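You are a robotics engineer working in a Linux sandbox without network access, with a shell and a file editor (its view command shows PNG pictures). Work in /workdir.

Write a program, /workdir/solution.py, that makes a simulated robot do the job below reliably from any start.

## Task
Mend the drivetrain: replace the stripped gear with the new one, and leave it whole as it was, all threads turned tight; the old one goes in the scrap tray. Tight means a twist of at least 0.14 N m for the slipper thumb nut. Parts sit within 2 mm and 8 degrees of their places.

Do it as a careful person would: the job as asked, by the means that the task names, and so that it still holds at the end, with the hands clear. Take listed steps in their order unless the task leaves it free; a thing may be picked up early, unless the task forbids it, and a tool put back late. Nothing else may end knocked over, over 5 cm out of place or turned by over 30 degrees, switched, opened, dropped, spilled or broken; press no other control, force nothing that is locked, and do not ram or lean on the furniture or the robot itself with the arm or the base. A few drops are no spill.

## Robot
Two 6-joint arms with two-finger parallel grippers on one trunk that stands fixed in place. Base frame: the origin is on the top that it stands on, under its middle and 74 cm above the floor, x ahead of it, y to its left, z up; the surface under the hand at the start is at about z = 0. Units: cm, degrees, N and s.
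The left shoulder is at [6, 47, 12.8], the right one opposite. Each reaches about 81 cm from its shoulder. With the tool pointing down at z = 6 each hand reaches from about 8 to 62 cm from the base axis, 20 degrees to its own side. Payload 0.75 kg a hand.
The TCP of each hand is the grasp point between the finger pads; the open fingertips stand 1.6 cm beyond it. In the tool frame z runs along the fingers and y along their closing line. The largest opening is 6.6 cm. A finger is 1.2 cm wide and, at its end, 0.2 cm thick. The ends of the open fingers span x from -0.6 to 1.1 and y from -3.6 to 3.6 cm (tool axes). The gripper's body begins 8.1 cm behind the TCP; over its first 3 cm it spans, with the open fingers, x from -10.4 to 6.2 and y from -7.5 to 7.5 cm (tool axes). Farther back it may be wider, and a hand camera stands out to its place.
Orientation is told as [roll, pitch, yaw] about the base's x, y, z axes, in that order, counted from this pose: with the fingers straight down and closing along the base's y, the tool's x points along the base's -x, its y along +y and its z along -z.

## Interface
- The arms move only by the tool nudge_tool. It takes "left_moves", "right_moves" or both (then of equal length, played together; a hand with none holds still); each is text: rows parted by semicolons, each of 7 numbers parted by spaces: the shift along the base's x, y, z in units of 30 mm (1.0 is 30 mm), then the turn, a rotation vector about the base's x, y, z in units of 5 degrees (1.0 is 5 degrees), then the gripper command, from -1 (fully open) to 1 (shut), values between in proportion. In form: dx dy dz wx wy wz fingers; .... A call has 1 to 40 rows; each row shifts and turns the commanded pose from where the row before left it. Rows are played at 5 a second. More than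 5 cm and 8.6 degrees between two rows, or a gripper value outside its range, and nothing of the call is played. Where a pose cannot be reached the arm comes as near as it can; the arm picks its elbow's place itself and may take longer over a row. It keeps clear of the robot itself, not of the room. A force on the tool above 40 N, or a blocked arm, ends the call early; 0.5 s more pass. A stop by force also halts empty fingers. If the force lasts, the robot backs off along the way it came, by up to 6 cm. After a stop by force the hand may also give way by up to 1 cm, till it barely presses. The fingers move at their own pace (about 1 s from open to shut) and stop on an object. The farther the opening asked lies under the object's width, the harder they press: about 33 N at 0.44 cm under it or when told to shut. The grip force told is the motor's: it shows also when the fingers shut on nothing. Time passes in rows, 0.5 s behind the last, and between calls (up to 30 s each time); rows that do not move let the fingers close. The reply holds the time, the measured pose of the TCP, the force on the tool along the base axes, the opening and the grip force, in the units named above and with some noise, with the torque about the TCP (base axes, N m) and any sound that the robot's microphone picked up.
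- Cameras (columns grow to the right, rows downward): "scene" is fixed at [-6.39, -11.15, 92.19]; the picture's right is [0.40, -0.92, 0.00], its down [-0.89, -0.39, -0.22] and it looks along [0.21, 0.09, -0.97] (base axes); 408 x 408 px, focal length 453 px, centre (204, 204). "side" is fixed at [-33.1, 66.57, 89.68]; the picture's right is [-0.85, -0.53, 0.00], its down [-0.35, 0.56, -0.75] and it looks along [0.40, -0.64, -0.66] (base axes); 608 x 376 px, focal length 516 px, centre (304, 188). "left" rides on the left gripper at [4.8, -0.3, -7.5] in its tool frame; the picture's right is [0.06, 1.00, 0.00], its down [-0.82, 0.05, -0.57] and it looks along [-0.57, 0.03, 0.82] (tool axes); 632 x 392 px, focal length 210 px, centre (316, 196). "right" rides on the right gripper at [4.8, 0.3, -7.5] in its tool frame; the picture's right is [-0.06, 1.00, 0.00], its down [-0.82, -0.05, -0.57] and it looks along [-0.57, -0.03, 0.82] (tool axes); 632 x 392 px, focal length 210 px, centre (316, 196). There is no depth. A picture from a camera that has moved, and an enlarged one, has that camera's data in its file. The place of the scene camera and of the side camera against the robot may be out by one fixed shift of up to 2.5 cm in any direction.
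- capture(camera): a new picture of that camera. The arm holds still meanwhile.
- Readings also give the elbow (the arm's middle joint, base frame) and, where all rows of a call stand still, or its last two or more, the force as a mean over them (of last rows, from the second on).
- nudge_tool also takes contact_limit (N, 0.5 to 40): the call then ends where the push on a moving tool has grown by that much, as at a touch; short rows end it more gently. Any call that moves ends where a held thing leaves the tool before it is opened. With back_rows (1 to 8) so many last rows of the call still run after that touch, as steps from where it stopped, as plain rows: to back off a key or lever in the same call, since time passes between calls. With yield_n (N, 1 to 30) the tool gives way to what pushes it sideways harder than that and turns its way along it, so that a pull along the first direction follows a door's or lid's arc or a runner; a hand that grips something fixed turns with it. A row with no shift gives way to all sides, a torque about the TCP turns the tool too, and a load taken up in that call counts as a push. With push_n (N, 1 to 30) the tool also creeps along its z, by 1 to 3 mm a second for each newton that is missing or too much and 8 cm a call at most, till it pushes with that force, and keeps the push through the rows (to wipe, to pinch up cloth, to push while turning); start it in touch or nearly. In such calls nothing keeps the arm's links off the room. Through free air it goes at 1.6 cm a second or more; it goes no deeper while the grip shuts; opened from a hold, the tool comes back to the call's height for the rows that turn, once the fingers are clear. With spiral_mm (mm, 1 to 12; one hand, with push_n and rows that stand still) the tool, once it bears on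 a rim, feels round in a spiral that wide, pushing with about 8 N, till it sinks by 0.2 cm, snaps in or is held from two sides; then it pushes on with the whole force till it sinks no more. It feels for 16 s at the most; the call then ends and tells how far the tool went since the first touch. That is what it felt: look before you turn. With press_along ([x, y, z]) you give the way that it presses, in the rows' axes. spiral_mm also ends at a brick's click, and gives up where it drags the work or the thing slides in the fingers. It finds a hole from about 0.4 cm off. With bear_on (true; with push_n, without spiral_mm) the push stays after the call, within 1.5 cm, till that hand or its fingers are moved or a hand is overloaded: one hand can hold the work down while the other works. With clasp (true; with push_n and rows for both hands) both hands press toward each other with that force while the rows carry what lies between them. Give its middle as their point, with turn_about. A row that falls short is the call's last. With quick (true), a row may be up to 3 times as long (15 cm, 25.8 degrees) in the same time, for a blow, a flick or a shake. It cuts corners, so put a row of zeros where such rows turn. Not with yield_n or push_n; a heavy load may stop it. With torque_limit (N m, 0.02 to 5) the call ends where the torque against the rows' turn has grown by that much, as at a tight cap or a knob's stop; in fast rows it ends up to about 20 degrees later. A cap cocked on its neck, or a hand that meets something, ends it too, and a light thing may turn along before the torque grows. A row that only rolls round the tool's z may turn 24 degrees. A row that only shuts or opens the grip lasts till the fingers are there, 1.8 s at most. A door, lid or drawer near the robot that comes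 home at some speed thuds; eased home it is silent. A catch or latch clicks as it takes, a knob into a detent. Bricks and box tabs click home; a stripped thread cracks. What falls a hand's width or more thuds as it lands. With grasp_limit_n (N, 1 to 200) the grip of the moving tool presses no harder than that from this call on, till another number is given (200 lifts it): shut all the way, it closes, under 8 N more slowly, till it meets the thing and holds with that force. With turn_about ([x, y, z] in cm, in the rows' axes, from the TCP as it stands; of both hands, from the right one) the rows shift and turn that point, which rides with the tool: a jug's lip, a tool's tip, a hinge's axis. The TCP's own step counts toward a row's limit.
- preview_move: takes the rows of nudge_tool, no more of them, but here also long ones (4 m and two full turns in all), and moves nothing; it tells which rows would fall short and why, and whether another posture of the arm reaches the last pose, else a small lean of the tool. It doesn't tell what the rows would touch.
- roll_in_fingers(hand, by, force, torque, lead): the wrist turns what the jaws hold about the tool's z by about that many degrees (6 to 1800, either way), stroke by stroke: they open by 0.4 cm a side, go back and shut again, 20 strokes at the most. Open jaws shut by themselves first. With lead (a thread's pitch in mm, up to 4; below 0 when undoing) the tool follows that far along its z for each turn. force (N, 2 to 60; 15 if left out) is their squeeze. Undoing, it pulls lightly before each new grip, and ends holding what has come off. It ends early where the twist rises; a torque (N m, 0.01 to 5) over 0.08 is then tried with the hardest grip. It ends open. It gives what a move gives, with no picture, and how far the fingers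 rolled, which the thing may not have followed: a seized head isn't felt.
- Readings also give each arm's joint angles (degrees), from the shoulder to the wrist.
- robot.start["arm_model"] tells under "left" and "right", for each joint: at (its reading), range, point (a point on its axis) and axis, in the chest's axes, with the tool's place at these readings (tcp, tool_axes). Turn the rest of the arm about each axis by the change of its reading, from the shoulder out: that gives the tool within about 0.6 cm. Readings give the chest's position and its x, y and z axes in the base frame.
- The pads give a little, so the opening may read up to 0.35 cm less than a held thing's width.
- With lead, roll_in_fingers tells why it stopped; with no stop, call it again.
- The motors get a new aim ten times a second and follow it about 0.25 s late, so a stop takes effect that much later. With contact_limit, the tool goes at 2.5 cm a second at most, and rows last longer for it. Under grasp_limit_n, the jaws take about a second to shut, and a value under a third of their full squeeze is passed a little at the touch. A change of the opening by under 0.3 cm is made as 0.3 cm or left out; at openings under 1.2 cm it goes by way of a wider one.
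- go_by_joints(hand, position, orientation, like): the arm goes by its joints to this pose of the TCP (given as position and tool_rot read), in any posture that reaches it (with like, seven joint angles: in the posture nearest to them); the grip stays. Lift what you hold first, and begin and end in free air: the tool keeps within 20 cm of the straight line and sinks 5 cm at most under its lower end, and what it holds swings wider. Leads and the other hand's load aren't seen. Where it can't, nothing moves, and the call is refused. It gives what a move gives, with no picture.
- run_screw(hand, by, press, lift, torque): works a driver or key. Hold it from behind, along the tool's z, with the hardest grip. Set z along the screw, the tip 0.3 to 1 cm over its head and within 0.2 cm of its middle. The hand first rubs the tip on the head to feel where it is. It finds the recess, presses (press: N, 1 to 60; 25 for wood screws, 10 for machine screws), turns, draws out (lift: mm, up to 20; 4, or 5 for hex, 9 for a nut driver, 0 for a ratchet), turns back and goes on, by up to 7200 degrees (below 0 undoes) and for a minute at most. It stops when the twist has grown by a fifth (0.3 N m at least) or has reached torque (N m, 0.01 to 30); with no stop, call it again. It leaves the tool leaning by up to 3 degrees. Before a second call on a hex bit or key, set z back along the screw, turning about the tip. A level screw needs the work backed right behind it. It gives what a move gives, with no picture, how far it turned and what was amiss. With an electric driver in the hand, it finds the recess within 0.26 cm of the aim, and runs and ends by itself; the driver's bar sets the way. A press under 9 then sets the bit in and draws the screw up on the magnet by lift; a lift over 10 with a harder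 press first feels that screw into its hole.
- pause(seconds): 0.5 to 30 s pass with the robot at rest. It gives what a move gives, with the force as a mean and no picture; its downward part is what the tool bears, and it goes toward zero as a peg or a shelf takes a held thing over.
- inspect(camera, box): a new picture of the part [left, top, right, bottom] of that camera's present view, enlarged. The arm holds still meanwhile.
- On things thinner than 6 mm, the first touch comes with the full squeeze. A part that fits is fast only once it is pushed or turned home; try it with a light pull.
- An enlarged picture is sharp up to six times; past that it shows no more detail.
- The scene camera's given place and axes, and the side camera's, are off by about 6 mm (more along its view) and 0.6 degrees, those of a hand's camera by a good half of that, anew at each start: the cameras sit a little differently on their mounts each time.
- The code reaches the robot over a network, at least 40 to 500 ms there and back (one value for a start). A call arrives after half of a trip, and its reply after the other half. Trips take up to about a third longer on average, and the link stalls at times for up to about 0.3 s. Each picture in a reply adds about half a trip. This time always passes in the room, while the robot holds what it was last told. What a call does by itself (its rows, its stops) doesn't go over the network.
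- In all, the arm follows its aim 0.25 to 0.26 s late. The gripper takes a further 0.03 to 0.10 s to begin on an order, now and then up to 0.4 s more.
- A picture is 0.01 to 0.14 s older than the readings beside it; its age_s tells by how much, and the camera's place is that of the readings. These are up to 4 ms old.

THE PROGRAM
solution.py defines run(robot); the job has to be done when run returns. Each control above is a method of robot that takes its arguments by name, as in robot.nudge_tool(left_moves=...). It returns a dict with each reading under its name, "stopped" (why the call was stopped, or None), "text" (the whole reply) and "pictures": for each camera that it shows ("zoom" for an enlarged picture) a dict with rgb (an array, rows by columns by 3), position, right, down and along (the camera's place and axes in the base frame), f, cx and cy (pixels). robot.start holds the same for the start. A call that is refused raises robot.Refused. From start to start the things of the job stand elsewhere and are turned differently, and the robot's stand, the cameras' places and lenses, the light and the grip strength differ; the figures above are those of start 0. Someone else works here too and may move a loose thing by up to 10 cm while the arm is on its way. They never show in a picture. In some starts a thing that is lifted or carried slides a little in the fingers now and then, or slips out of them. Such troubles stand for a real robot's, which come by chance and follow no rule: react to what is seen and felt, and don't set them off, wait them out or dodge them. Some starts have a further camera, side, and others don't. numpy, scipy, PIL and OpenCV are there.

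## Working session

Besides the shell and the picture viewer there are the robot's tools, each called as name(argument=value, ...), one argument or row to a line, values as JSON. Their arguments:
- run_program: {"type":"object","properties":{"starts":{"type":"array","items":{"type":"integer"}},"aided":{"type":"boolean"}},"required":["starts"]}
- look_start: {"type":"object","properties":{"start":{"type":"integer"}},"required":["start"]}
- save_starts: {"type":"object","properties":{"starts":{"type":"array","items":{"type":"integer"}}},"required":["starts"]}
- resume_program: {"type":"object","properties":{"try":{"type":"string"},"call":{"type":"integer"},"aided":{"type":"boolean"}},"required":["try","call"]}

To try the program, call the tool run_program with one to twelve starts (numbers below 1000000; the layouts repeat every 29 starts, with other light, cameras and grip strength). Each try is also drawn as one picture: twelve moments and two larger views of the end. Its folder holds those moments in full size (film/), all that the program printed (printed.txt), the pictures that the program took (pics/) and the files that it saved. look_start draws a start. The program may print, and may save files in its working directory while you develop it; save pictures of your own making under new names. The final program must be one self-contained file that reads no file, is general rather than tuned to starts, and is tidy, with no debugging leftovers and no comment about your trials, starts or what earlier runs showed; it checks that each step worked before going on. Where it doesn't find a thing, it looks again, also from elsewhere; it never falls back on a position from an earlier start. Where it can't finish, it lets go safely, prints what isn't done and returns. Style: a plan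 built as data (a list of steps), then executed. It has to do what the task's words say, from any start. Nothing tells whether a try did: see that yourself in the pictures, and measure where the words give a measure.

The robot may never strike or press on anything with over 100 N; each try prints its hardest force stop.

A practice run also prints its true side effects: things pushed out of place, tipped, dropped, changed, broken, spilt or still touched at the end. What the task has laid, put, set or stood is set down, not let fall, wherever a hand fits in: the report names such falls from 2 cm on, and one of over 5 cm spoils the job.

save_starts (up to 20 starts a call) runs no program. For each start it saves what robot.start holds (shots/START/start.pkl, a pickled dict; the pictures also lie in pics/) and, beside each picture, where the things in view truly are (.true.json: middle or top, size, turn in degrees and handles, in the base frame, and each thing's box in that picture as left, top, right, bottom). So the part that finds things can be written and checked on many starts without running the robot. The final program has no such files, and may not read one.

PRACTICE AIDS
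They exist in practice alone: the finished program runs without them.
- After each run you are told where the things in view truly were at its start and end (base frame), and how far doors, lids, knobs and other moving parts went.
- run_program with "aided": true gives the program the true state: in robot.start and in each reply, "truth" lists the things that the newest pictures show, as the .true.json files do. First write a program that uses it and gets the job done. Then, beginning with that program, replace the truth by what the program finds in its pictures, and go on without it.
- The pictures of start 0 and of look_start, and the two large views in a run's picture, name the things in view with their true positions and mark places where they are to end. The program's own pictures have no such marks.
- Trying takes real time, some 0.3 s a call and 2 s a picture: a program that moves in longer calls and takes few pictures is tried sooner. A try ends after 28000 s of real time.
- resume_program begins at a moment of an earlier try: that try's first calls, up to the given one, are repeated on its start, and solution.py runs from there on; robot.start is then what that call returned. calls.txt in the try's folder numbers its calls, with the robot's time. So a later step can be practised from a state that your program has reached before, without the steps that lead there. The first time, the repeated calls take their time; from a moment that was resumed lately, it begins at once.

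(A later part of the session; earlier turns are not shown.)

```bash
cd /workdir; ls; ls src dev runs | head -100; wc -l src/*.py; cat src/10_geometry.py src/20_shapes.py
```

```text
dev
pics
runs
shots
solution.py
src
start0
dev:
ba1.py
ba2.py
base0.py
build.sh
c1.py
c2.py
c3.py
c4.py
common.py
dbg.py
e.py
e1.py
f1.py
f2.py
ik.py
j1.py
l1.py
lay.py
lib.py
m.png
mont.py
p1.py
plot.py
scenes0.png
scenes1.png
tab.py
trk0.py
vis0.py

runs:
003_start0
004_start0
005_start0
006_start0
007_start1
008_start0
009_start0
010_start0
011_start0
012_start0
013_start0
014_start0
015_start0
016_start0
017_start0
017_start2
017_start3
018_start0
018_start15
018_start25
018_start5
019_start15
020_start15
021_start15
022_start11
022_start15
023_start0
024_start0
024_start15
025_start0
025_start15
025_start19
025_start9
026_start0
026_start15
026_start9
027_start0
028_start9
029_start9
030_start9

src:
10_geometry.py
20_shapes.py
30_vision.py
35_things.py
40_hand.py
50_handling.py
60_job.py
   83 src/10_geometry.py
   92 src/20_shapes.py
  162 src/30_vision.py
  118 src/35_things.py
  217 src/40_hand.py
  151 src/50_handling.py
  250 src/60_job.py
 1073 total
"""Mend the drivetrain: nut off, stripped gear to the scrap tray, new gear on, nut on and tight.

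The arm's readings are millimetres and degrees off, so every grasp and every fit is steered by the
hand's own camera: outline models of the parts are fitted to its pictures, and the camera's seat on
the hand is found from the fingertips.  Units are cm, degrees and N; poses are 4 x 4 matrices.
"""
from collections import namedtuple
from itertools import groupby

import cv2
import numpy as np
from scipy.ndimage import gaussian_filter1d
from scipy.spatial.transform import Rotation

inv, norm = np.linalg.inv, np.linalg.norm


class Trouble(Exception):
    """A step did not work."""


# ---------------------------------------------------------------------------------------- geometry

DOWN = np.diag([-1.0, 1.0, -1.0])  # tool axes with the fingers straight down, at zero yaw
PINCH = np.array([0.0, 0.0, 1.1])  # the point between the pads where parts are held, in tool axes
UP = np.array([0.0, 0.0, 1.0])


def pose(rotation=np.eye(3), place=(0, 0, 0)):
    result = np.eye(4)
    result[:3, :3], result[:3, 3] = rotation, place
    return result


def turn(vector):
    return Rotation.from_rotvec(np.array(vector, float), degrees=True).as_matrix()


def turn_vector(rotation):
    return Rotation.from_matrix(rotation).as_rotvec(degrees=True)


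def upright(place, yaw=0.0):
    return pose(turn([0, 0, yaw]), place)


def reaching(place, yaw=0.0, lean=0.0):
    """The tool's pose with its pinch point at a place, leaning about the fingers' closing line."""
    rotation = turn([0, 0, yaw]) @ turn([0, lean, 0]) @ DOWN
    return pose(rotation, np.array(place) - rotation @ PINCH)


def shifted(frame, shift):
    return pose(frame[:3, :3], frame[:3, 3] + shift)


def apply(frame, points):
    return np.asarray(points, float) @ frame[:3, :3].T + frame[:3, 3]


def difference(goal, now):
    """The shift and the turn vector that lead from one pose to another."""
    return np.r_[goal[:3, 3] - now[:3, 3], turn_vector(goal[:3, :3] @ now[:3, :3].T)]


def yaw_of(frame):
    return float(np.degrees(np.arctan2(-frame[0, 1], frame[1, 1])))


def lean_of(frame):
    return float(np.degrees(np.arccos(min(1.0, abs(frame[2, 2])))))


def levelling(frame):
    """The least rotation that stands the frame's z axis upright."""
    axis = np.cross(frame[:3, 2], [0, 0, 1])
    return turn(axis / max(norm(axis), 1e-9) * np.degrees(np.arctan2(norm(axis), frame[2, 2])))


def wrapped(angle, period=360.0):
    return (angle + period / 2) % period - period / 2


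# ------------------------------------------------------------------------------ shapes of the parts

# A shape is a list of upright prisms.  Each has outline points with outward normals, a height range,
# and the mix of R, G and B that falls on leaving it (None: the prism only hides what lies below it).
# "teeth" is the pitch of a toothed outline, below 0 where it follows the roots instead of the tips;
# "face" is "far" where only the far top edge shows well.
Prism = namedtuple("Prism", "xy normals low high colour teeth face", defaults=(0.0, "all"))

RED, GREY_ON_RED, GREY_ON_WOOD = (1, -1.3, 0), (-1, 1.3, 0), (-1, -0.3, 0.6)
OWN, HOLE = -1.0, 1.0  # in place of a mix: the sign of the distance from the colour of the part's top


def circle(radius, count, centre=(0, 0)):
    angles = np.arange(count) * 2 * np.pi / count
    normals = np.c_[np.cos(angles), np.sin(angles)]
    return normals * radius + centre, normals


def polygon(corners, spacing, margin=0.03):
    points, normals = [], []
    for a, b in zip(corners, np.roll(corners, -1, 0)):
        count = max(2, round(norm(b - a) / spacing))
        along = margin + (1 - 2 * margin) * (np.arange(count) + 0.5) / count
        points.append(a + along[:, None] * (b - a))
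        normals.append(np.tile([b[1] - a[1], a[0] - b[0]] / norm(b - a), (count, 1)))
    return np.vstack(points), np.vstack(normals)


def rectangle(middle, length, width, spacing, radius=0.0):
    corners = []
    for k, (sx, sy) in enumerate([(1, 1), (-1, 1), (-1, -1), (1, -1)]):
        for angle in np.radians(90 * k + np.array([0, 30, 60, 90] if radius else [0])):
            corners.append((middle + sx * (length / 2 - radius) + radius * np.cos(angle),
                            sy * (width / 2 - radius) + radius * np.sin(angle)))
    return polygon(np.array(corners), spacing)


GEAR_RADIUS, GEAR_WIDTH, GEAR_HEIGHT = 2.6, 5.0, 1.0  # the width is what the fingers feel
NUT_RADIUS, NUT_HEIGHT = 1.09, 1.4
BASE_TOP, PLATE_TOP, GEAR_SEAT, BOSS_TOP, NUT_SEAT, STUD_TOP = 1.5, 7.0, 7.5, 8.4, 8.5, 9.1
PINION_X = 3.25
PITCH, THREAD_TURNS = 0.08, 6.25
TRAY_FLOOR, TRAY_RIM = 0.4, 2.8
LEAFLET_WIDTH = 42.0

# The motor unit: origin on the bench under the shaft, x toward the pinion and a flat of the hub.
MOTOR_SHAPE = [
    Prism(*rectangle(0.505, 10.2, 5.19, 0.25, 1.16), 6.79, PLATE_TOP, RED),
    Prism(*rectangle(1.62, 14.97, 9.96, 0.4), 0.05, 1.49, GREY_ON_WOOD),
    Prism(*rectangle(0.5, 10.6, 5.4, 2.0), BASE_TOP, 6.79, None),
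    Prism(*circle(0.9, 12, (PINION_X, 0)), 7.1, 8.6, None),
    Prism(*circle(GEAR_RADIUS, 24), GEAR_SEAT, NUT_SEAT, None),
    Prism(*circle(NUT_RADIUS, 12), NUT_SEAT, NUT_SEAT + NUT_HEIGHT, None),
] + [Prism(*circle(0.28, 10, (x, side * y)), PLATE_TOP, PLATE_TOP + 0.05, GREY_ON_RED)
     for x, y in ((-3.6, 1.5), (4.0, 1.4)) for side in (-1, 1)]

# Loose things: origin in the middle of the underside; a gear's x points to a flat of its bore.
NUT_SHAPE = [
    Prism(*circle(NUT_RADIUS, 64), 0.0, NUT_HEIGHT, OWN, 0.17, "far"),
    Prism(*circle(0.27, 16), NUT_HEIGHT, NUT_HEIGHT, HOLE),
]
GEAR_SHAPE = [
    Prism(*circle(GEAR_RADIUS, 80), 0.0, GEAR_HEIGHT, OWN, 0.33, "far"),
    Prism(*polygon(circle(0.75, 12)[0][1::2], 0.13, 0.12), GEAR_HEIGHT, GEAR_HEIGHT, HOLE),
]
STRIPPED_SHAPE = [Prism(*circle(2.4, 80), 0.0, GEAR_HEIGHT, OWN, -0.33, "far"), GEAR_SHAPE[1]]
TRAY_SHAPE = [Prism(*rectangle(0.0, 13.0, 12.0, 0.4, 0.9), TRAY_RIM - 0.2, TRAY_RIM - 0.1, RED)]

# One finger at the widest opening, in tool axes, as the hand's camera sees its outline:
# outer edge, end, inner edge.
WIDEST, FINGERTIP = 6.6, 1.6
FINGER_EDGES = np.array([[(1.309, 4.206, -0.5), (0.835, 3.454, 1.6)],
                         [(0.835, 3.303, 1.6), (-0.153, 3.303, 1.6)],
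                         [(-0.153, 3.303, 1.6), (-1.45, 3.621, -2.5)]])
FINGER_ROOT = np.array([(2.3, 6.4, -4.5), (-1.9, 3.3, -4.5), (-1.9, 6.4, -4.5)])

# What the hand must not run into: boxes in each thing's own axes, and points on the hand's hull.
Box = namedtuple("Box", "middle half_size")
LEAFLET_BOX = Box(pose(turn([0, 27, 0])) @ pose(place=(5, 0, 14.9)), (5, LEAFLET_WIDTH / 2, 14.9))
MOTOR_BOX = Box(pose(place=(0.5, 0, 4.5)), (5.3, 2.7, 4.5))
TRAY_BOX = Box(pose(place=(0, 0, 1.4)), (6.5, 6.0, 1.4))
HAND_HULL = np.array([(x, side * y, z) for side in (1, -1) for x, y, z in [
    (0.3, 3.0, 1.5), (-1.4, 4.5, -2.0), (1.6, 4.5, -2.0), (-1.9, 6.4, -4.5), (2.3, 6.4, -4.5), (0, 7.5, -8.1),
    (6.2, 2.0, -8.1), (-5.0, 5.0, -8.1), (-10.4, 3.0, -8.1), (-10.4, 3.0, -12.0)]])


def distance_to(box, frame, points):
    """How far the nearest of some points is from a thing's box; below 0 inside it."""
    beyond = abs(apply(inv(frame @ box.middle), points)) - box.half_size
    return float((norm(np.maximum(beyond, 0), axis=-1) + np.minimum(beyond.max(-1), 0)).min())
```

```bash
cd /workdir; cat src/30_vision.py src/35_things.py
```

```text
# ------------------------------------------------------------------------------------------- vision

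Fit = namedtuple("Fit", "pose share count")  # share of the visible outline that was met, and its points
MAP_CELL = 0.25


def told_camera(picture):
    axes = np.array([picture["right"], picture["down"], picture["along"]], float).T
    return pose(Rotation.from_matrix(axes).as_matrix(), picture["position"])


class View:
    """A picture, the pose of its camera, and the point clouds of bodies that block its view."""

    def __init__(self, picture, camera, blockers=()):
        self.rgb = np.asarray(picture["rgb"], np.float32)
        self.f, self.centre = float(picture["f"]), np.array([picture["cx"], picture["cy"]], float)
        self.camera, self.blockers = camera, list(blockers)

    def project(self, points):
        q = apply(inv(self.camera), points)
        return q[..., :2] / np.maximum(q[..., 2:], 0.1) * self.f + self.centre

    def sample(self, pixels):
        flat = (pixels.reshape(len(pixels), -1, 2) - 0.5).astype(np.float32)
        values = cv2.remap(self.rgb, flat, None, cv2.INTER_LINEAR, borderMode=cv2.BORDER_REPLICATE)
        return values.reshape(pixels.shape[:-1] + (3,))

    def shows(self, pixels, blockers=(), margin=3):
        """Which pixels lie in the picture and clear of the blocking bodies."""
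        height, width = self.rgb.shape[:2]
        mask = np.zeros((height, width), np.uint8)
        for cloud in self.blockers + list(blockers):
            hull = cv2.convexHull(np.clip(self.project(cloud), -9000, 9000).astype(np.int32))
            cv2.fillConvexPoly(mask, hull, 1)
            cv2.polylines(mask, [hull], True, 1, 2 * margin)
        u, v = pixels[..., 0], pixels[..., 1]
        inside = (u > margin) & (u < width - margin) & (v > margin) & (v < height - margin)
        return inside & (mask[np.clip(v, 0, height - 1).astype(int), np.clip(u, 0, width - 1).astype(int)] == 0)

    def from_above(self, middle, height, half_size):
        """The picture redrawn as a map of a level plane: colours, what is seen, and each cell's place."""
        steps = np.arange(-half_size, half_size + MAP_CELL / 2, MAP_CELL)
        x, y = np.meshgrid(middle[0] + steps, middle[1] + steps)
        places = np.dstack([x, y, np.full(x.shape, height)])
        pixels = self.project(places)
        return self.sample(pixels), self.shows(pixels, margin=1), places


def cloud_of(prism, frame, widened=1.0):
    rings = [np.c_[prism.xy * widened, np.full(len(prism.xy), z)] for z in (prism.low, prism.high)]
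    return apply(frame, np.vstack(rings))


def image_normals(view, points, tangents, outward):
    """Pixels of outline points, with the outline's unit tangent and outward normal in the picture."""
    pixels = view.project(points)
    along = view.project(points + 0.01 * tangents) - pixels
    along /= np.maximum(norm(along, axis=1, keepdims=True), 1e-9)
    across = np.c_[along[:, 1], -along[:, 0]]
    across *= np.sign(((view.project(points + 0.01 * outward) - pixels) * across).sum(1))[:, None]
    return pixels, along, across


def find_edges(view, pixels, along, across, colour, reach, teeth=0.0, own=None):
    """Searches across an outline for the steepest fall of a colour mix."""
    offsets = np.arange(-reach - 2, reach + 2.01, 0.5)
    sideways = np.linspace(-1, 1, 9 if teeth else 3) * max(1.0, 0.55 * abs(teeth))
    grid = (pixels[:, None, None] + offsets[None, :, None, None] * across[:, None, None]
            + sideways[None, None, :, None] * along[:, None, None])
    rgb = view.sample(grid)
    mix = colour * norm(rgb - own, axis=-1) if colour in (OWN, HOLE) else rgb @ np.array(colour, np.float32)
    profile = mix.max(2) if teeth > 0 else mix.min(2) if teeth < 0 else mix.mean(2)
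    fall = -gaussian_filter1d(profile, 1.5, axis=1, order=1)[:, 3:-3]
    best = fall.argmax(1)
    peak = np.clip(best, 1, fall.shape[1] - 2)
    a, b, c = (fall[np.arange(len(pixels)), peak + k] for k in (-1, 0, 1))
    offset = offsets[3:-3][peak] + 0.25 * (a - c) / np.minimum(a - 2 * b + c, -1e-6)
    return pixels + offset[:, None] * across, (best == peak) & (b > 2.0)


def match_outline(view, shape, frame, reach):
    """For the visible outline of a shape: its points, the edges found for them, the edges' normals."""
    eye = apply(inv(frame), view.camera[:3, 3])
    top = view.project(apply(frame, np.c_[0.65 * shape[0].xy, np.full(len(shape[0].xy), shape[0].high)]))
    own, matches = np.median(view.sample(top), 0), []
    for prism in shape:
        if prism.colour is None:
            continue
        near = ((eye[:2] - prism.xy) * prism.normals).sum(1) > 0
        points = np.c_[prism.xy, np.where(near, prism.low, prism.high)]
        outward = np.c_[prism.normals, np.zeros(len(points))] @ frame[:3, :3].T
        pixels, along, across = image_normals(view, apply(frame, points), np.cross(frame[:3, 2], outward), outward)
        above = [cloud_of(other, frame) for other in shape
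                 if other.low >= prism.high - 0.01 and other.high > other.low + 0.1]
        keep = view.shows(pixels, above) & ~(near & (prism.face == "far"))
        if keep.any():
            teeth = prism.teeth * view.f / norm(eye - points[0])
            edges, met = find_edges(view, pixels[keep], along[keep], across[keep], prism.colour, reach, teeth, own)
            matches.append((points[keep], edges, across[keep], met))
    return [np.concatenate(column) for column in zip(*matches)]


def solve_pose(view, frame, points, edges, normals, guess, doubt, scale):
    """Robust least squares on the distances to the edges, held to the guess within the given doubt."""
    pivot = points.mean(0)

    def moved(base, x):
        return base @ pose(place=pivot) @ pose(turn(x[3:]), x[:3]) @ pose(place=-pivot)

    def misses(candidate):
        return ((view.project(apply(candidate, points)) - edges) * normals).sum(1)

    stiffness = np.diag(1 / np.square(doubt))
    for _ in range(6):
        miss = misses(frame)
        slope = np.array([(misses(moved(frame, 1e-3 * axis)) - miss) * 1e3 for axis in np.eye(6)]).T
        weighted = slope.T / (1 + (miss / scale) ** 2)
        drift = inv(guess) @ frame
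        drift = np.r_[apply(drift, pivot) - pivot, turn_vector(drift[:3, :3])]
        frame = moved(frame, -np.linalg.solve(weighted @ slope + stiffness, weighted @ miss + stiffness @ drift))
    return frame, misses(frame)


def fit_shape(view, shape, guess, reach, doubt=(1, 1, 1, 4, 4, 10)):
    """Fits a shape to the picture's edges, from a guess that is up to reach (cm) off."""
    depth = norm(apply(guess, [0, 0, shape[0].high]) - view.camera[:3, 3])
    frame, pixels = guess, max(3.0, reach * view.f / depth)
    for pixels in list(np.geomspace(pixels, 3.0, 5)) + [3.0]:
        match = match_outline(view, shape, frame, pixels)
        if not match or match[3].sum() < 8:
            return Fit(guess, 0.0, 0)
        points, edges, normals, met = match
        frame, miss = solve_pose(view, frame, points[met], edges[met], normals[met], guess, doubt, pixels / 5)
    count = int((abs(miss) < 1.2).sum())
    return Fit(frame, count / len(met), count)


def fit_fingertips(view):
    """The tool's pose and the share of the open fingers' outline met, in a view given in tool axes."""
    points, tangents = [], []
    for side in (1, -1):
        for (a, b), ends in zip(FINGER_EDGES * [1, side, 1], ((0, 0.9), (0.15, 0.85), (0.05, 1))):
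            points.append(a + np.linspace(*ends, 14)[:, None] * (b - a))
            tangents.append(np.tile(side * (b - a) / norm(b - a), (14, 1)))
    points, tangents = np.vstack(points), np.vstack(tangents)
    outward = np.cross(points - view.camera[:3, 3], tangents)
    pixels, along, across = image_normals(view, points, tangents, outward)
    steps = np.arange(-0.9, 0.91, 0.06)
    shifts = np.stack(np.meshgrid(steps, steps, np.arange(-1.4, 1.41, 0.2)), -1).reshape(-1, 3) @ view.camera[:3, :3].T
    pixels = view.project(points + shifts[:, None])
    step = np.log(view.sample(pixels + 1.5 * across)[..., 0] + 10) - np.log(view.sample(pixels - 1.5 * across)[..., 0] + 10)
    frame = pose(place=shifts[np.clip(step, 0, 0.4).mean(1).argmax()])
    for reach in (4, 3, 2):
        pixels, along, across = image_normals(view, apply(frame, points), tangents, outward)
        edges, met = find_edges(view, pixels, along, across, (-1, 0, 0), reach)
        if met.sum() < 8:
            return Fit(np.eye(4), 0.0, 0)
        frame, miss = solve_pose(view, frame, points[met], edges[met], across[met], np.eye(4), (1, 1, 1, 0.1, 0.1, 0.1), 0.6)
    return Fit(frame, float((abs(miss) < 0.8).sum() / len(points)), int(met.sum()))


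# ------------------------------------------------------------------------------- finding the things

def redness(rgb, bench):
    return ((rgb[..., 0] - rgb[..., 1:].max(-1)) / (rgb[..., 0] + 15) - 0.3) / 0.2


def blueness(rgb, bench):
    return ((rgb[..., 2] - np.maximum(rgb[..., 0], 0.9 * rgb[..., 1])) / (rgb[..., 2] + 15) - 0.22) / 0.15


def whiteness(rgb, bench):
    return np.minimum((rgb.min(-1) / (rgb.max(-1) + 1) - 0.7) / 0.1, (rgb.max(-1) / bench - 0.55) / 0.15)


def darkness(rgb, bench):
    return np.minimum((rgb.min(-1) / (rgb.max(-1) + 1) - 0.4) / 0.1, (0.68 - rgb.max(-1) / bench) / 0.12)


def plate_template(x, y):
    plate = (abs(x - 0.5) < 5.1) & (abs(y) < 2.6)
    band = (abs(x - 0.5) < 6.3) & (abs(y) < 3.8) & ~plate
    radius = np.hypot(x, y)
    return 1.0 * (plate & (radius > 2.6) & (np.hypot(x - PINION_X, y) > 0.9)) - 0.7 * band - 1.0 * (radius < 1.2)


def tray_template(x, y):
    outside = np.maximum(abs(x) - 6.5, abs(y) - 6.0)
    return 1.0 * ((outside < 0) & (outside > -2.5)) - 1.0 * ((outside >= 0) & (outside < 1.5))


def leaflet_template(x, y):
    inside = (x >= 0) & (x < 3) & (abs(y) < LEAFLET_WIDTH / 2)
    return 1.0 * inside - 1.0 * (~inside & (abs(x) < 3) & (abs(y) < LEAFLET_WIDTH / 2 + 3))


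def disc_template(radius):
    return lambda x, y: 1.0 * (np.hypot(x, y) < radius) - 1.0 * (abs(np.hypot(x, y) - 1.25 * radius) < 0.2 * radius)


# A thing is sought by matching its template to the evidence of its colour on level maps, for each
# height that it may stand at.  "yaws" are tried in matching, "twins" are the turns that look alike.
Thing = namedtuple("Thing", "name shape evidence template size heights yaws twins")

MOTOR = Thing("motor unit", MOTOR_SHAPE, redness, plate_template, 8.0, [0], range(0, 180, 5), [0, 180])
TRAY = Thing("scrap tray", TRAY_SHAPE, redness, tray_template, 11.0, [0], range(0, 180, 10), [0, 90])
NUT = Thing("nut", NUT_SHAPE, blueness, disc_template(NUT_RADIUS), 1.8, [0.5, 8], [0], [0])
NEW_GEAR = Thing("new gear", GEAR_SHAPE, whiteness, disc_template(GEAR_RADIUS), 4.0, [1, 8], [0], [0, 20, 40])
OLD_GEAR = NEW_GEAR._replace(name="stripped gear", shape=STRIPPED_SHAPE, evidence=darkness)
LEAFLET = Thing("leaflet", None, None, leaflet_template, 25.0, [0], range(-30, 31, 2), [0])


def best_matches(evidence, places, thing):
    """The best places and yaws of a thing's template on a map."""
    steps = np.arange(-thing.size, thing.size + MAP_CELL / 2, MAP_CELL)
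    x, y = np.meshgrid(steps, steps)
    scores = []
    for yaw in np.radians(thing.yaws):
        kernel = thing.template(x * np.cos(yaw) + y * np.sin(yaw), y * np.cos(yaw) - x * np.sin(yaw))
        scores.append(cv2.filter2D(evidence, -1, kernel / kernel[kernel > 0].sum(), borderType=cv2.BORDER_CONSTANT))
    score, which = np.max(scores, 0), np.argmax(scores, 0)
    for _ in range(3):
        at = np.unravel_index(score.argmax(), score.shape)
        if score[at] > 0.25:
            yield places[at][:2], thing.yaws[which[at]]
        score[norm(places - places[at], axis=-1) < 0.5 * thing.size] = -1


def refine(view, thing, guess, reach):
    """The thing's pose near a guess, or None if the picture does not bear it out."""
    doubt = (1, 1, 1, 4, 4, 10) if thing is MOTOR or thing is TRAY else (1, 1, 1, 1, 1, 20)
    fit = fit_shape(view, thing.shape, fit_shape(view, thing.shape, guess, reach, doubt).pose, reach / 3, doubt)
    return fit if fit.share > 0.65 and fit.count > (60 if thing is MOTOR else 25) and lean_of(fit.pose) < 15 else None


def detect(view, thing, middle, plausible):
    """The best fit of a thing at a plausible place on the bench around a point, or None."""
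    fits = []
    for height in thing.heights:
        rgb, seen, places = view.from_above(middle, height + thing.shape[0].high, 24)
        evidence = np.clip(thing.evidence(rgb, np.percentile(view.rgb[::8, ::8, 0], 80)), 0, 1) * seen
        for place, yaw in best_matches(evidence, places, thing):
            for twin in thing.twins:
                guess = upright([*place, height], yaw + twin)
                if thing is MOTOR:
                    guess = guess @ pose(place=(-0.5 * bool(twin), 0, 0))
                    guess = fit_shape(view, MOTOR_SHAPE[:1] + MOTOR_SHAPE[3:6], guess, 1.2, (2, 2, 2, 1, 1, 10)).pose
                fit = refine(view, thing, guess, min(1.0, 0.25 * thing.size))
                if fit and abs(fit.pose[2, 3] - height) < 3.5 and plausible(fit.pose[:3, 3]):
                    fits.append(fit)
    return max(fits, key=lambda fit: fit.share, default=None)


def bare_map(view, middle, half_size):
    """Which cells of a map of the bench are bare wood, which are seen at all, and their places."""
    rgb, seen, places = view.from_above(middle, 0.0, half_size)
    shade = cv2.blur(rgb, (3, 3)) + 1
    hue = shade / shade.sum(-1, keepdims=True)
    wooden = seen & (hue[..., 0] > hue[..., 2] + 0.08) & (hue[..., 1] > hue[..., 2] + 0.03)
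    wood = np.median(shade[wooden if wooden.any() else seen], 0)
    return seen & (norm(hue - wood / wood.sum(), axis=-1) < 0.05) & (shade.sum(-1) > 0.5 * wood.sum()), seen, places


def find_leaflet(view):
    """The middle of the standing leaflet's foot, with x pointing in under it; or None."""
    bare, seen, places = bare_map(view, (33, 0), 38)
    evidence = (seen & ~bare) - 0.4 * ~seen
    found = (upright([*place, 0], yaw) for place, yaw in best_matches(evidence, places, LEAFLET) if 18 < place[0] < 48)
    return next(found, None)


def bare_spots(view, middle):
    """Places on the bare bench, the roomiest first, each with the room around it."""
    bare, _, places = bare_map(view, middle, 16)
    room = cv2.distanceTransform(np.pad(bare, 1).astype(np.uint8), cv2.DIST_L2, 5)[1:-1, 1:-1] * MAP_CELL
    room, places = room[::8, ::8].ravel(), places[::8, ::8].reshape(-1, 3)
    return [(places[index], room[index]) for index in np.argsort(-room)]
```

```bash
cd /workdir; cat src/40_hand.py
```

```text
# -------------------------------------------------------------------------------------------- hands

JOINTS = [0, 1, 3, 4, 5, 6]  # the moving ones among the seven that are told
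DEAD_BAND = np.array([0.15, 0.7, 0.4, 0.12, 0.08, 0.1])  # how far friction lets each trail its command
LEAST_STEP = np.array([0.2, 0.1, 0.3, 0.03, 0.03, 0.4])  # smaller errors are left to other joints
EASY_RANGE = np.array([(-74, 74), (-60, 60), (55, 150), (-90, 90), (30, 105), (-165, 165)])  # clear of all stops
LEEWAY = np.array([2, 10, 15, 20, 10, 8])  # how far each joint may still go beyond its easy range
OPEN, SHUT = -1.0, 1.0
ROW_UNITS = np.array([3.0, 3.0, 3.0, 5.0, 5.0, 5.0])

Load = namedtuple("Load", "thing seat")  # what a hand holds, and its pose in tool axes


class Hand:
    """One arm with its gripper and camera.  Its poses are the readings, with their tilt put right."""

    def __init__(self, robot, side):
        self.robot, self.side, self.sign = robot, side, 1 if side == "left" else -1
        self.model = robot.start["arm_model"][side]
        self.grip, self.load = OPEN, None
        self.trail = np.zeros(6)  # how far each joint stands behind its command
        self.slant = np.eye(3)  # the readings' tilt error, in axes that swing with the first joint
        self.read(robot.start)
        self.pictures = [robot.start["pictures"][side]]
        self.mount = inv(self.told) @ told_camera(self.pictures[0])

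    def read(self, reply):
        self.reply = reply
        turned = Rotation.from_euler("xyz", reply[self.side + "_tool_rot"], degrees=True).as_matrix()
        self.told = pose(turned @ DOWN, reply[self.side + "_position"])
        self.joints = np.array(reply[self.side + "_joint angles"], float)[JOINTS]
        self.gap = float(reply[self.side + "_finger_gap"])
        self.swing = turn([0, 0, -self.sign * self.joints[0]])
        return reply

    @property
    def tilt(self):
        return self.swing @ self.slant @ self.swing.T

    @property
    def pose(self):
        return pose(self.tilt @ self.told[:3, :3], self.told[:3, 3])

    @property
    def place(self):
        return apply(self.pose, PINCH)

    @property
    def yaw(self):
        return yaw_of(self.pose)

    @property
    def lean(self):
        """The lean at which the load is upright; with no load, the present one."""
        return float(np.degrees(np.arcsin(self.load.seat[0, 2] if self.load else self.pose[2, 0])))

    def forward(self, joints):
        """The tool's pose at these joint angles, and its shift and turn for one degree of each."""
        frame, axes = pose(place=self.reply["chest position"]), []
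        for index, angle in zip(JOINTS, joints):
            axis, point = np.array(self.model["axis"][index]), np.array(self.model["point"][index])
            axes.append((frame[:3, :3] @ axis, apply(frame, point)))
            rotation = turn(axis * (angle - self.model["at"][index]))
            frame = frame @ pose(rotation, point - rotation @ point)
        tool = frame @ pose(np.transpose(self.model["tool_axes"]), self.model["tcp"])
        axes, points = np.swapaxes(axes, 0, 1)
        return tool, np.c_[np.radians(np.cross(axes, tool[:3, 3] - points)), axes].T

    def jacobian(self, joints):
        return self.forward(joints)[1]

    def room(self, goal):
        """How far the joints keep within their easy range in a pose: 0 at its edge, -1 with no leeway left."""
        goal, joints = pose(self.tilt.T @ goal[:3, :3], goal[:3, 3]), np.array([65.0, 20, 90, 0, 75, 65])
        for _ in range(15):
            tool, jacobian = self.forward(joints)
            step = np.linalg.lstsq(jacobian, difference(goal, tool), rcond=1e-3)[0]
            joints += step * min(1.0, 30 / max(abs(step).max(), 1e-9))
            if abs(step).max() < 0.5:
                return float((np.minimum(joints - EASY_RANGE[:, 0], EASY_RANGE[:, 1] - joints) / LEEWAY).min())
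        return -9.0

    def send(self, rows, **options):
        """Plays rows of a shift and a turn; gives the reason if they were cut short."""
        text = "; ".join(" ".join(f"{value:.5f}" for value in (*(row / ROW_UNITS), self.grip)) for row in rows)
        reply = self.read(self.robot.nudge_tool(**{self.side + "_moves": text}, **options))
        return reply["stopped"] or ("out of reach" if "out of reach" in reply["text"] else None)

    def play(self, motion, pace=2.0):
        """Plays a shift and turn in equal rows of at most pace cm."""
        count = int(np.clip(np.ceil(max(norm(motion[:3]) / pace, norm(motion[3:]) / 7.5)), 1, 40))
        return self.send([motion / count] * count)

    def take_up(self, motion):
        """The extra command, as a shift and turn, that takes up the dead bands before a motion."""
        jacobian = self.jacobian(self.joints)
        wanted = np.linalg.lstsq(jacobian, motion / norm(motion), rcond=1e-3)[0]
        trail = np.where(abs(wanted) > 0.03, np.sign(wanted) * DEAD_BAND, self.trail)
        extra, self.trail = jacobian @ (trail - self.trail), trail
        return extra

    def twist(self, angle, step=8.0, **options):
        """Turns the hand about the upright through its pinch point, counter-clockwise as seen from above."""
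        count = int(np.clip(np.ceil(abs(angle) / step), 1, 39))
        turning = self.tilt.T @ UP * angle / count

        def heading():
            return np.r_[np.cross(self.told[:3, :3] @ PINCH, np.radians(turning)), turning]

        rows = [self.take_up(heading())] + [np.r_[0, 0, 0, turning]] * count
        stopped = self.send(rows, turn_about=list(self.told[:3, :3] @ PINCH), **options)
        self.take_up(heading())
        return stopped

    def advance(self, motion, pace=2.0):
        """Moves by a shift and turn, taking up the dead band of each joint that has to reverse."""
        before = joints = self.joints
        for _ in range(8 if norm(motion[:3]) > 2 else 0):
            joints = joints + np.linalg.lstsq(self.jacobian(joints), motion / 8, rcond=1e-3)[0]
        jacobian = self.jacobian(joints)
        wanted = np.linalg.lstsq(jacobian, motion, rcond=1e-3)[0]
        extra = np.where(abs(wanted) > 0.02, np.sign(wanted) * DEAD_BAND - self.trail, 0)
        stopped = self.play(motion + jacobian @ extra, pace)
        went = self.joints - before
        self.trail = np.clip(self.trail + wanted + extra - went, -DEAD_BAND, DEAD_BAND)
        self.trail = np.where((abs(went) > 0.25) & (went * wanted > 0), np.sign(wanted) * DEAD_BAND, self.trail)
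        if stopped:
            self.trail[:] = 0
        return stopped

    def rise(self, height, pace=0.5):
        return self.advance(np.r_[height * UP, 0, 0, 0], pace)

    def sink(self, line, depth, step=0.15):
        """Goes down the upright through a pose by small steps, till the hand bears on something.

        It eases off then, and gives how far it went.
        """
        start, lag = self.told[2, 3], 0.0
        for count in range(int(1.5 * depth / step)):
            before = self.told[2, 3]
            motion = self.trim(self.error_to(shifted(line, (before - step - line[2, 3]) * UP)))
            self.advance(motion)
            lag = max(0.0, lag + (self.told[2, 3] - before - motion[2]) * bool(count) - 0.25 * step)
            if lag > step or start - self.told[2, 3] > depth:
                break
        self.play(np.r_[lag * UP, 0, 0, 0])
        return start - self.told[2, 3]

    def error_to(self, goal):
        return difference(pose(self.tilt.T @ goal[:3, :3], goal[:3, 3]), self.told)

    def trim(self, error):
        """The part of a small error that is worth moving for, with the wrist making the finest steps."""
        jacobian = self.jacobian(self.joints)
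        weights = np.array([1, 1, 0.4, 0.03, 0.03, 0.03])
        moving = np.ones(6, bool)
        for group in ([0, 2], [1, 5], [3, 4]):
            step = np.linalg.lstsq(jacobian * moving * weights[:, None], error * weights, rcond=1e-4)[0]
            moving[group] = abs(step[group]) > LEAST_STEP[group]
        return jacobian @ (step * moving)

    def go(self, goal, within=1.0, pace=2.5, tries=6):
        """Goes straight to a pose through free air, and corrects until it is that close."""
        stops = 0
        for attempt in range(tries + 1):
            error = self.error_to(goal)
            if norm(error[:2]) < within and abs(error[2]) < max(within, 0.15) and norm(error[3:]) < 1 + 3 * within:
                return True
            if attempt < tries:
                large = norm(error[:3]) > 0.8 or norm(error[3:]) > 2
                stopped = self.advance(error if large else self.trim(error), pace)
                stops += bool(stopped)
                if stops > 1:
                    raise Trouble(f"the {self.side} hand is held up: {stopped}")
        return False

    def set_gap(self, gap, **options):
        self.grip = float(np.clip(1 - 2 * gap / WIDEST, OPEN, SHUT))
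        self.send([np.zeros(6)] * 2, **options)

    def blockers(self):
        finger = np.vstack([FINGER_EDGES.reshape(-1, 3), FINGER_ROOT]) - [0, (WIDEST - self.gap) / 2, 0]
        held = [cloud_of(self.load.thing.shape[0], self.pose @ self.load.seat, 1.1)] if self.load else []
        return [apply(self.pose, finger * [1, side, 1]) for side in (1, -1)] + held

    def look(self, at=None):
        """A new view: the whole picture, or one enlarged so that it just shows the given points."""
        camera, blockers = self.pose @ self.mount, self.blockers()
        if at is not None:
            whole = View(self.pictures[0], camera)
            pixels, size = whole.project(at), np.array(whole.rgb.shape[1::-1])
            low, high = np.clip(pixels.min(0) - 10, 0, size), np.clip(pixels.max(0) + 10, 0, size)
            extent = size * np.clip(((high - low) / size).max(), 0.25, 1.0)
            low = np.clip((low + high - extent) / 2, 0, size - extent)
            if extent[0] < 0.9 * size[0]:
                reply = self.robot.inspect(camera=self.side, box=[int(v) for v in (*low, *(low + extent))])
                return View(reply["pictures"]["zoom"], camera, blockers)
        return View(self.robot.capture(camera=self.side)["pictures"][self.side], camera, blockers)

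    def seat_camera(self):
        """Finds the camera's place on the hand from the open fingers, dark in all pictures so far."""
        self.pictures.append(self.robot.capture(camera=self.side)["pictures"][self.side])
        brightest = np.max([picture["rgb"] for picture in self.pictures], 0)
        fit = fit_fingertips(View(dict(self.pictures[0], rgb=brightest), self.mount))
        if fit.share > 0.8:
            self.mount = inv(fit.pose) @ self.mount
        return fit.share > 0.8

    def level_by(self, frame):
        """Puts the tilt right by a thing seen that truly stands upright; gives its corrected pose."""
        rotation = levelling(frame)
        self.slant = self.swing.T @ rotation @ self.swing @ self.slant
        tcp = self.told[:3, 3]
        return pose(rotation, tcp - rotation @ tcp) @ frame
```

```bash
cd /workdir; cat src/50_handling.py
```

```text
# ----------------------------------------------------------------------------------------- handling

TRAVEL = 13.5  # the height at which a held part clears the motor unit
LOOKOUTS = [(21, 4, 21), (19, 22, 20), (27, 12, 23), (27, 30, 20), (14, 14, 22), (21, -8, 22)]  # y to the hand's side
REST = (22, 32, 22)
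LEANS = range(0, 38, 4)  # a leaning hand reaches nearer to the trunk
FINE_LEANS = LEANS[5:]  # at these its camera looks nearly straight down on what it holds
YAWS = (20, 50, 80, -10, 110, -40)  # toward the hand's own side, the easiest first
SQUEEZE = 20  # N

Grip = namedtuple("Grip", "place yaw lean")


def width_of(part):
    return 2 * NUT_RADIUS if part is NUT else GEAR_WIDTH


def gap_for(part):
    return min(WIDEST, width_of(part) + 1.8)


class Bench:
    """The two hands, where each thing was last seen, and the ways of finding and handling them."""

    def __init__(self, robot):
        self.robot, self.left, self.right = robot, Hand(robot, "left"), Hand(robot, "right")
        self.at = {}

    def clearance(self, points, *others):
        """How far points are from the leaflet and from other (thing, box)."""
        boxes = [(LEAFLET, LEAFLET_BOX), *others]
        return min([9.0] + [distance_to(box, self.at[thing.name], points) for thing, box in boxes if thing.name in self.at])

    def ease(self, hand, grip, *others):
        """Above 0 where the arm reaches a grip with room to spare; at most 0.3."""
        goal = reaching(*grip)
        return min(0.3, hand.room(goal), (self.clearance(apply(goal, HAND_HULL), *others) - 1.5) / 3)

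    def easiest(self, hand, choices, *others):
        """Of several lists of grips, the first grip of the one that suits the arm best and leans least."""
        return max(choices, key=lambda grips: min(self.ease(hand, grips[0], *others), *(
            self.ease(hand, grip) for grip in grips)) - 0.005 * grips[0].lean)[0]

    def travel(self, hand, place, yaw=None, lean=None):
        """Rises clear of everything, goes across and comes down; a load is kept upright."""
        yaw = YAWS[0] * hand.sign if yaw is None else yaw
        if lean is None:
            lean = hand.lean if hand.load else self.easiest(hand, [[Grip(place, yaw, lean)] for lean in FINE_LEANS]).lean
        way = np.linspace([*hand.place[:2], hand.yaw, hand.lean], [*place[:2], yaw, lean], 9)
        if norm(way[0, :2] - way[-1, :2]) > 1.5 or abs(yaw - hand.yaw) > 20:
            height = next((z for z in np.arange(TRAVEL, 24, 2) if all(
                self.clearance(apply(reaching([x, y, z], *turns), HAND_HULL)) > 2 for x, y, *turns in way)), 24)
            if hand.place[2] < height - 1:
                hand.rise(height - hand.place[2], 2.0)
            for x, y, *turns in way[[4, 8] if abs(yaw - hand.yaw) > 120 else [8]]:
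                hand.go(reaching([x, y, max(height, place[2])], *turns), 1.0)
        hand.go(reaching(place, yaw, lean), 1.0)

    def retire(self, hand):
        self.travel(hand, np.array(REST) * [1, hand.sign, 1], 0, 0)

    def plausible(self, place):
        """Whether a thing can be there: not printed on the leaflet, and on the bench or the motor unit."""
        on_motor = MOTOR.name in self.at and norm(place[:2] - self.at[MOTOR.name][:2, 3]) < 7
        return self.clearance([place]) > 1.0 and (place[2] < 4 or on_motor)

    def see(self, hand, thing):
        """Looks for a thing from where the hand stands: closely at its last place, then all around."""
        fit, guess = None, self.at.get(thing.name)
        if guess is not None:
            view = hand.look(np.vstack([cloud_of(prism, guess, 1.2) for prism in thing.shape[:2]]))
            fit = refine(view, thing, guess, 0.6)
        fit = fit or detect(hand.look(), thing, hand.place, self.plausible)
        if fit:
            self.at[thing.name] = hand.level_by(fit.pose) if thing is MOTOR or thing is TRAY else fit.pose
        return fit is not None

    def find(self, hand, thing):
        """Looks for a thing from one lookout after another."""
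        for place in np.array(LOOKOUTS) * [1, hand.sign, 1]:
            self.travel(hand, place, 0)
            if self.see(hand, thing):
                return self.at[thing.name]
        raise Trouble(f"the {thing.name} is not to be seen")

    def approach(self, hand, thing, grip_on, stages):
        """Comes down over a thing by (height, tolerance) stages, and anew whenever it has moved.

        grip_on gives the grip for the thing's pose; the stages' heights count from that grip.
        """
        if thing.name not in self.at:
            self.find(hand, thing)
        for _ in range(5):
            place, yaw, lean = grip_on(self.at[thing.name])
            above = place[2] - self.at[thing.name][2, 3]
            self.travel(hand, [*place[:2], TRAVEL], yaw, lean)
            for height, within in [(None, 2.0)] + stages:
                before = self.at[thing.name][:3, 3]
                if height is not None:
                    hand.go(reaching(before + (above + height) * UP, yaw, lean), within)
                if not self.see(hand, thing):
                    self.find(hand, thing)
                    break
                if norm(self.at[thing.name][:2, 3] - before[:2]) > max(within, 0.7):
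                    break
            else:
                return self.at[thing.name]
        raise Trouble(f"the {thing.name} does not stay in place")

    def grasp(self, hand, part, frame, squeeze=SQUEEZE):
        hand.set_gap(0, grasp_limit_n=squeeze)
        if abs(hand.gap - width_of(part) + 0.15) > 0.4:
            raise Trouble(f"the fingers missed the {part.name}")
        hand.load = Load(part, inv(hand.pose) @ frame)

    def check_load(self, hand):
        """Measures how the held part sits in the fingers."""
        part, seat = hand.load
        if hand.gap < width_of(part) - 0.8:
            raise Trouble(f"the {part.name} has slipped from the fingers")
        view = hand.look(cloud_of(part.shape[0], hand.pose @ seat, 1.3))
        view.blockers = []
        fit = refine(view, part, hand.pose @ seat, 0.4)
        if not fit:
            raise Trouble(f"the {part.name} is not where it should be in the fingers")
        hand.load = Load(part, inv(hand.pose) @ fit.pose)

    def pick(self, hand, part, grip_on):
        """Takes a loose part from above."""
        hand.set_gap(gap_for(part))
        frame = self.approach(hand, part, grip_on, [(4, 0.4), (1.5, 0.12), (0, 0.08)])
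        self.grasp(hand, part, frame)
        hand.rise(1.5)
        self.check_load(hand)

    def let_go(self, hand, gap=None):
        part, seat = hand.load
        self.at[part.name], hand.load = hand.pose @ seat, None
        hand.set_gap(gap or gap_for(part))

    def set_down(self, hand, place):
        """Stands the held part on a surface, and rises clear."""
        self.check_load(hand)
        part, seat = hand.load
        above = upright(place + 1.0 * UP, yaw_of(hand.pose @ seat)) @ inv(seat)
        hand.go(above, 0.5)
        hand.sink(above, 3.0)
        self.let_go(hand, width_of(part) + 0.8)
        hand.rise(3.0, 0.75)
```

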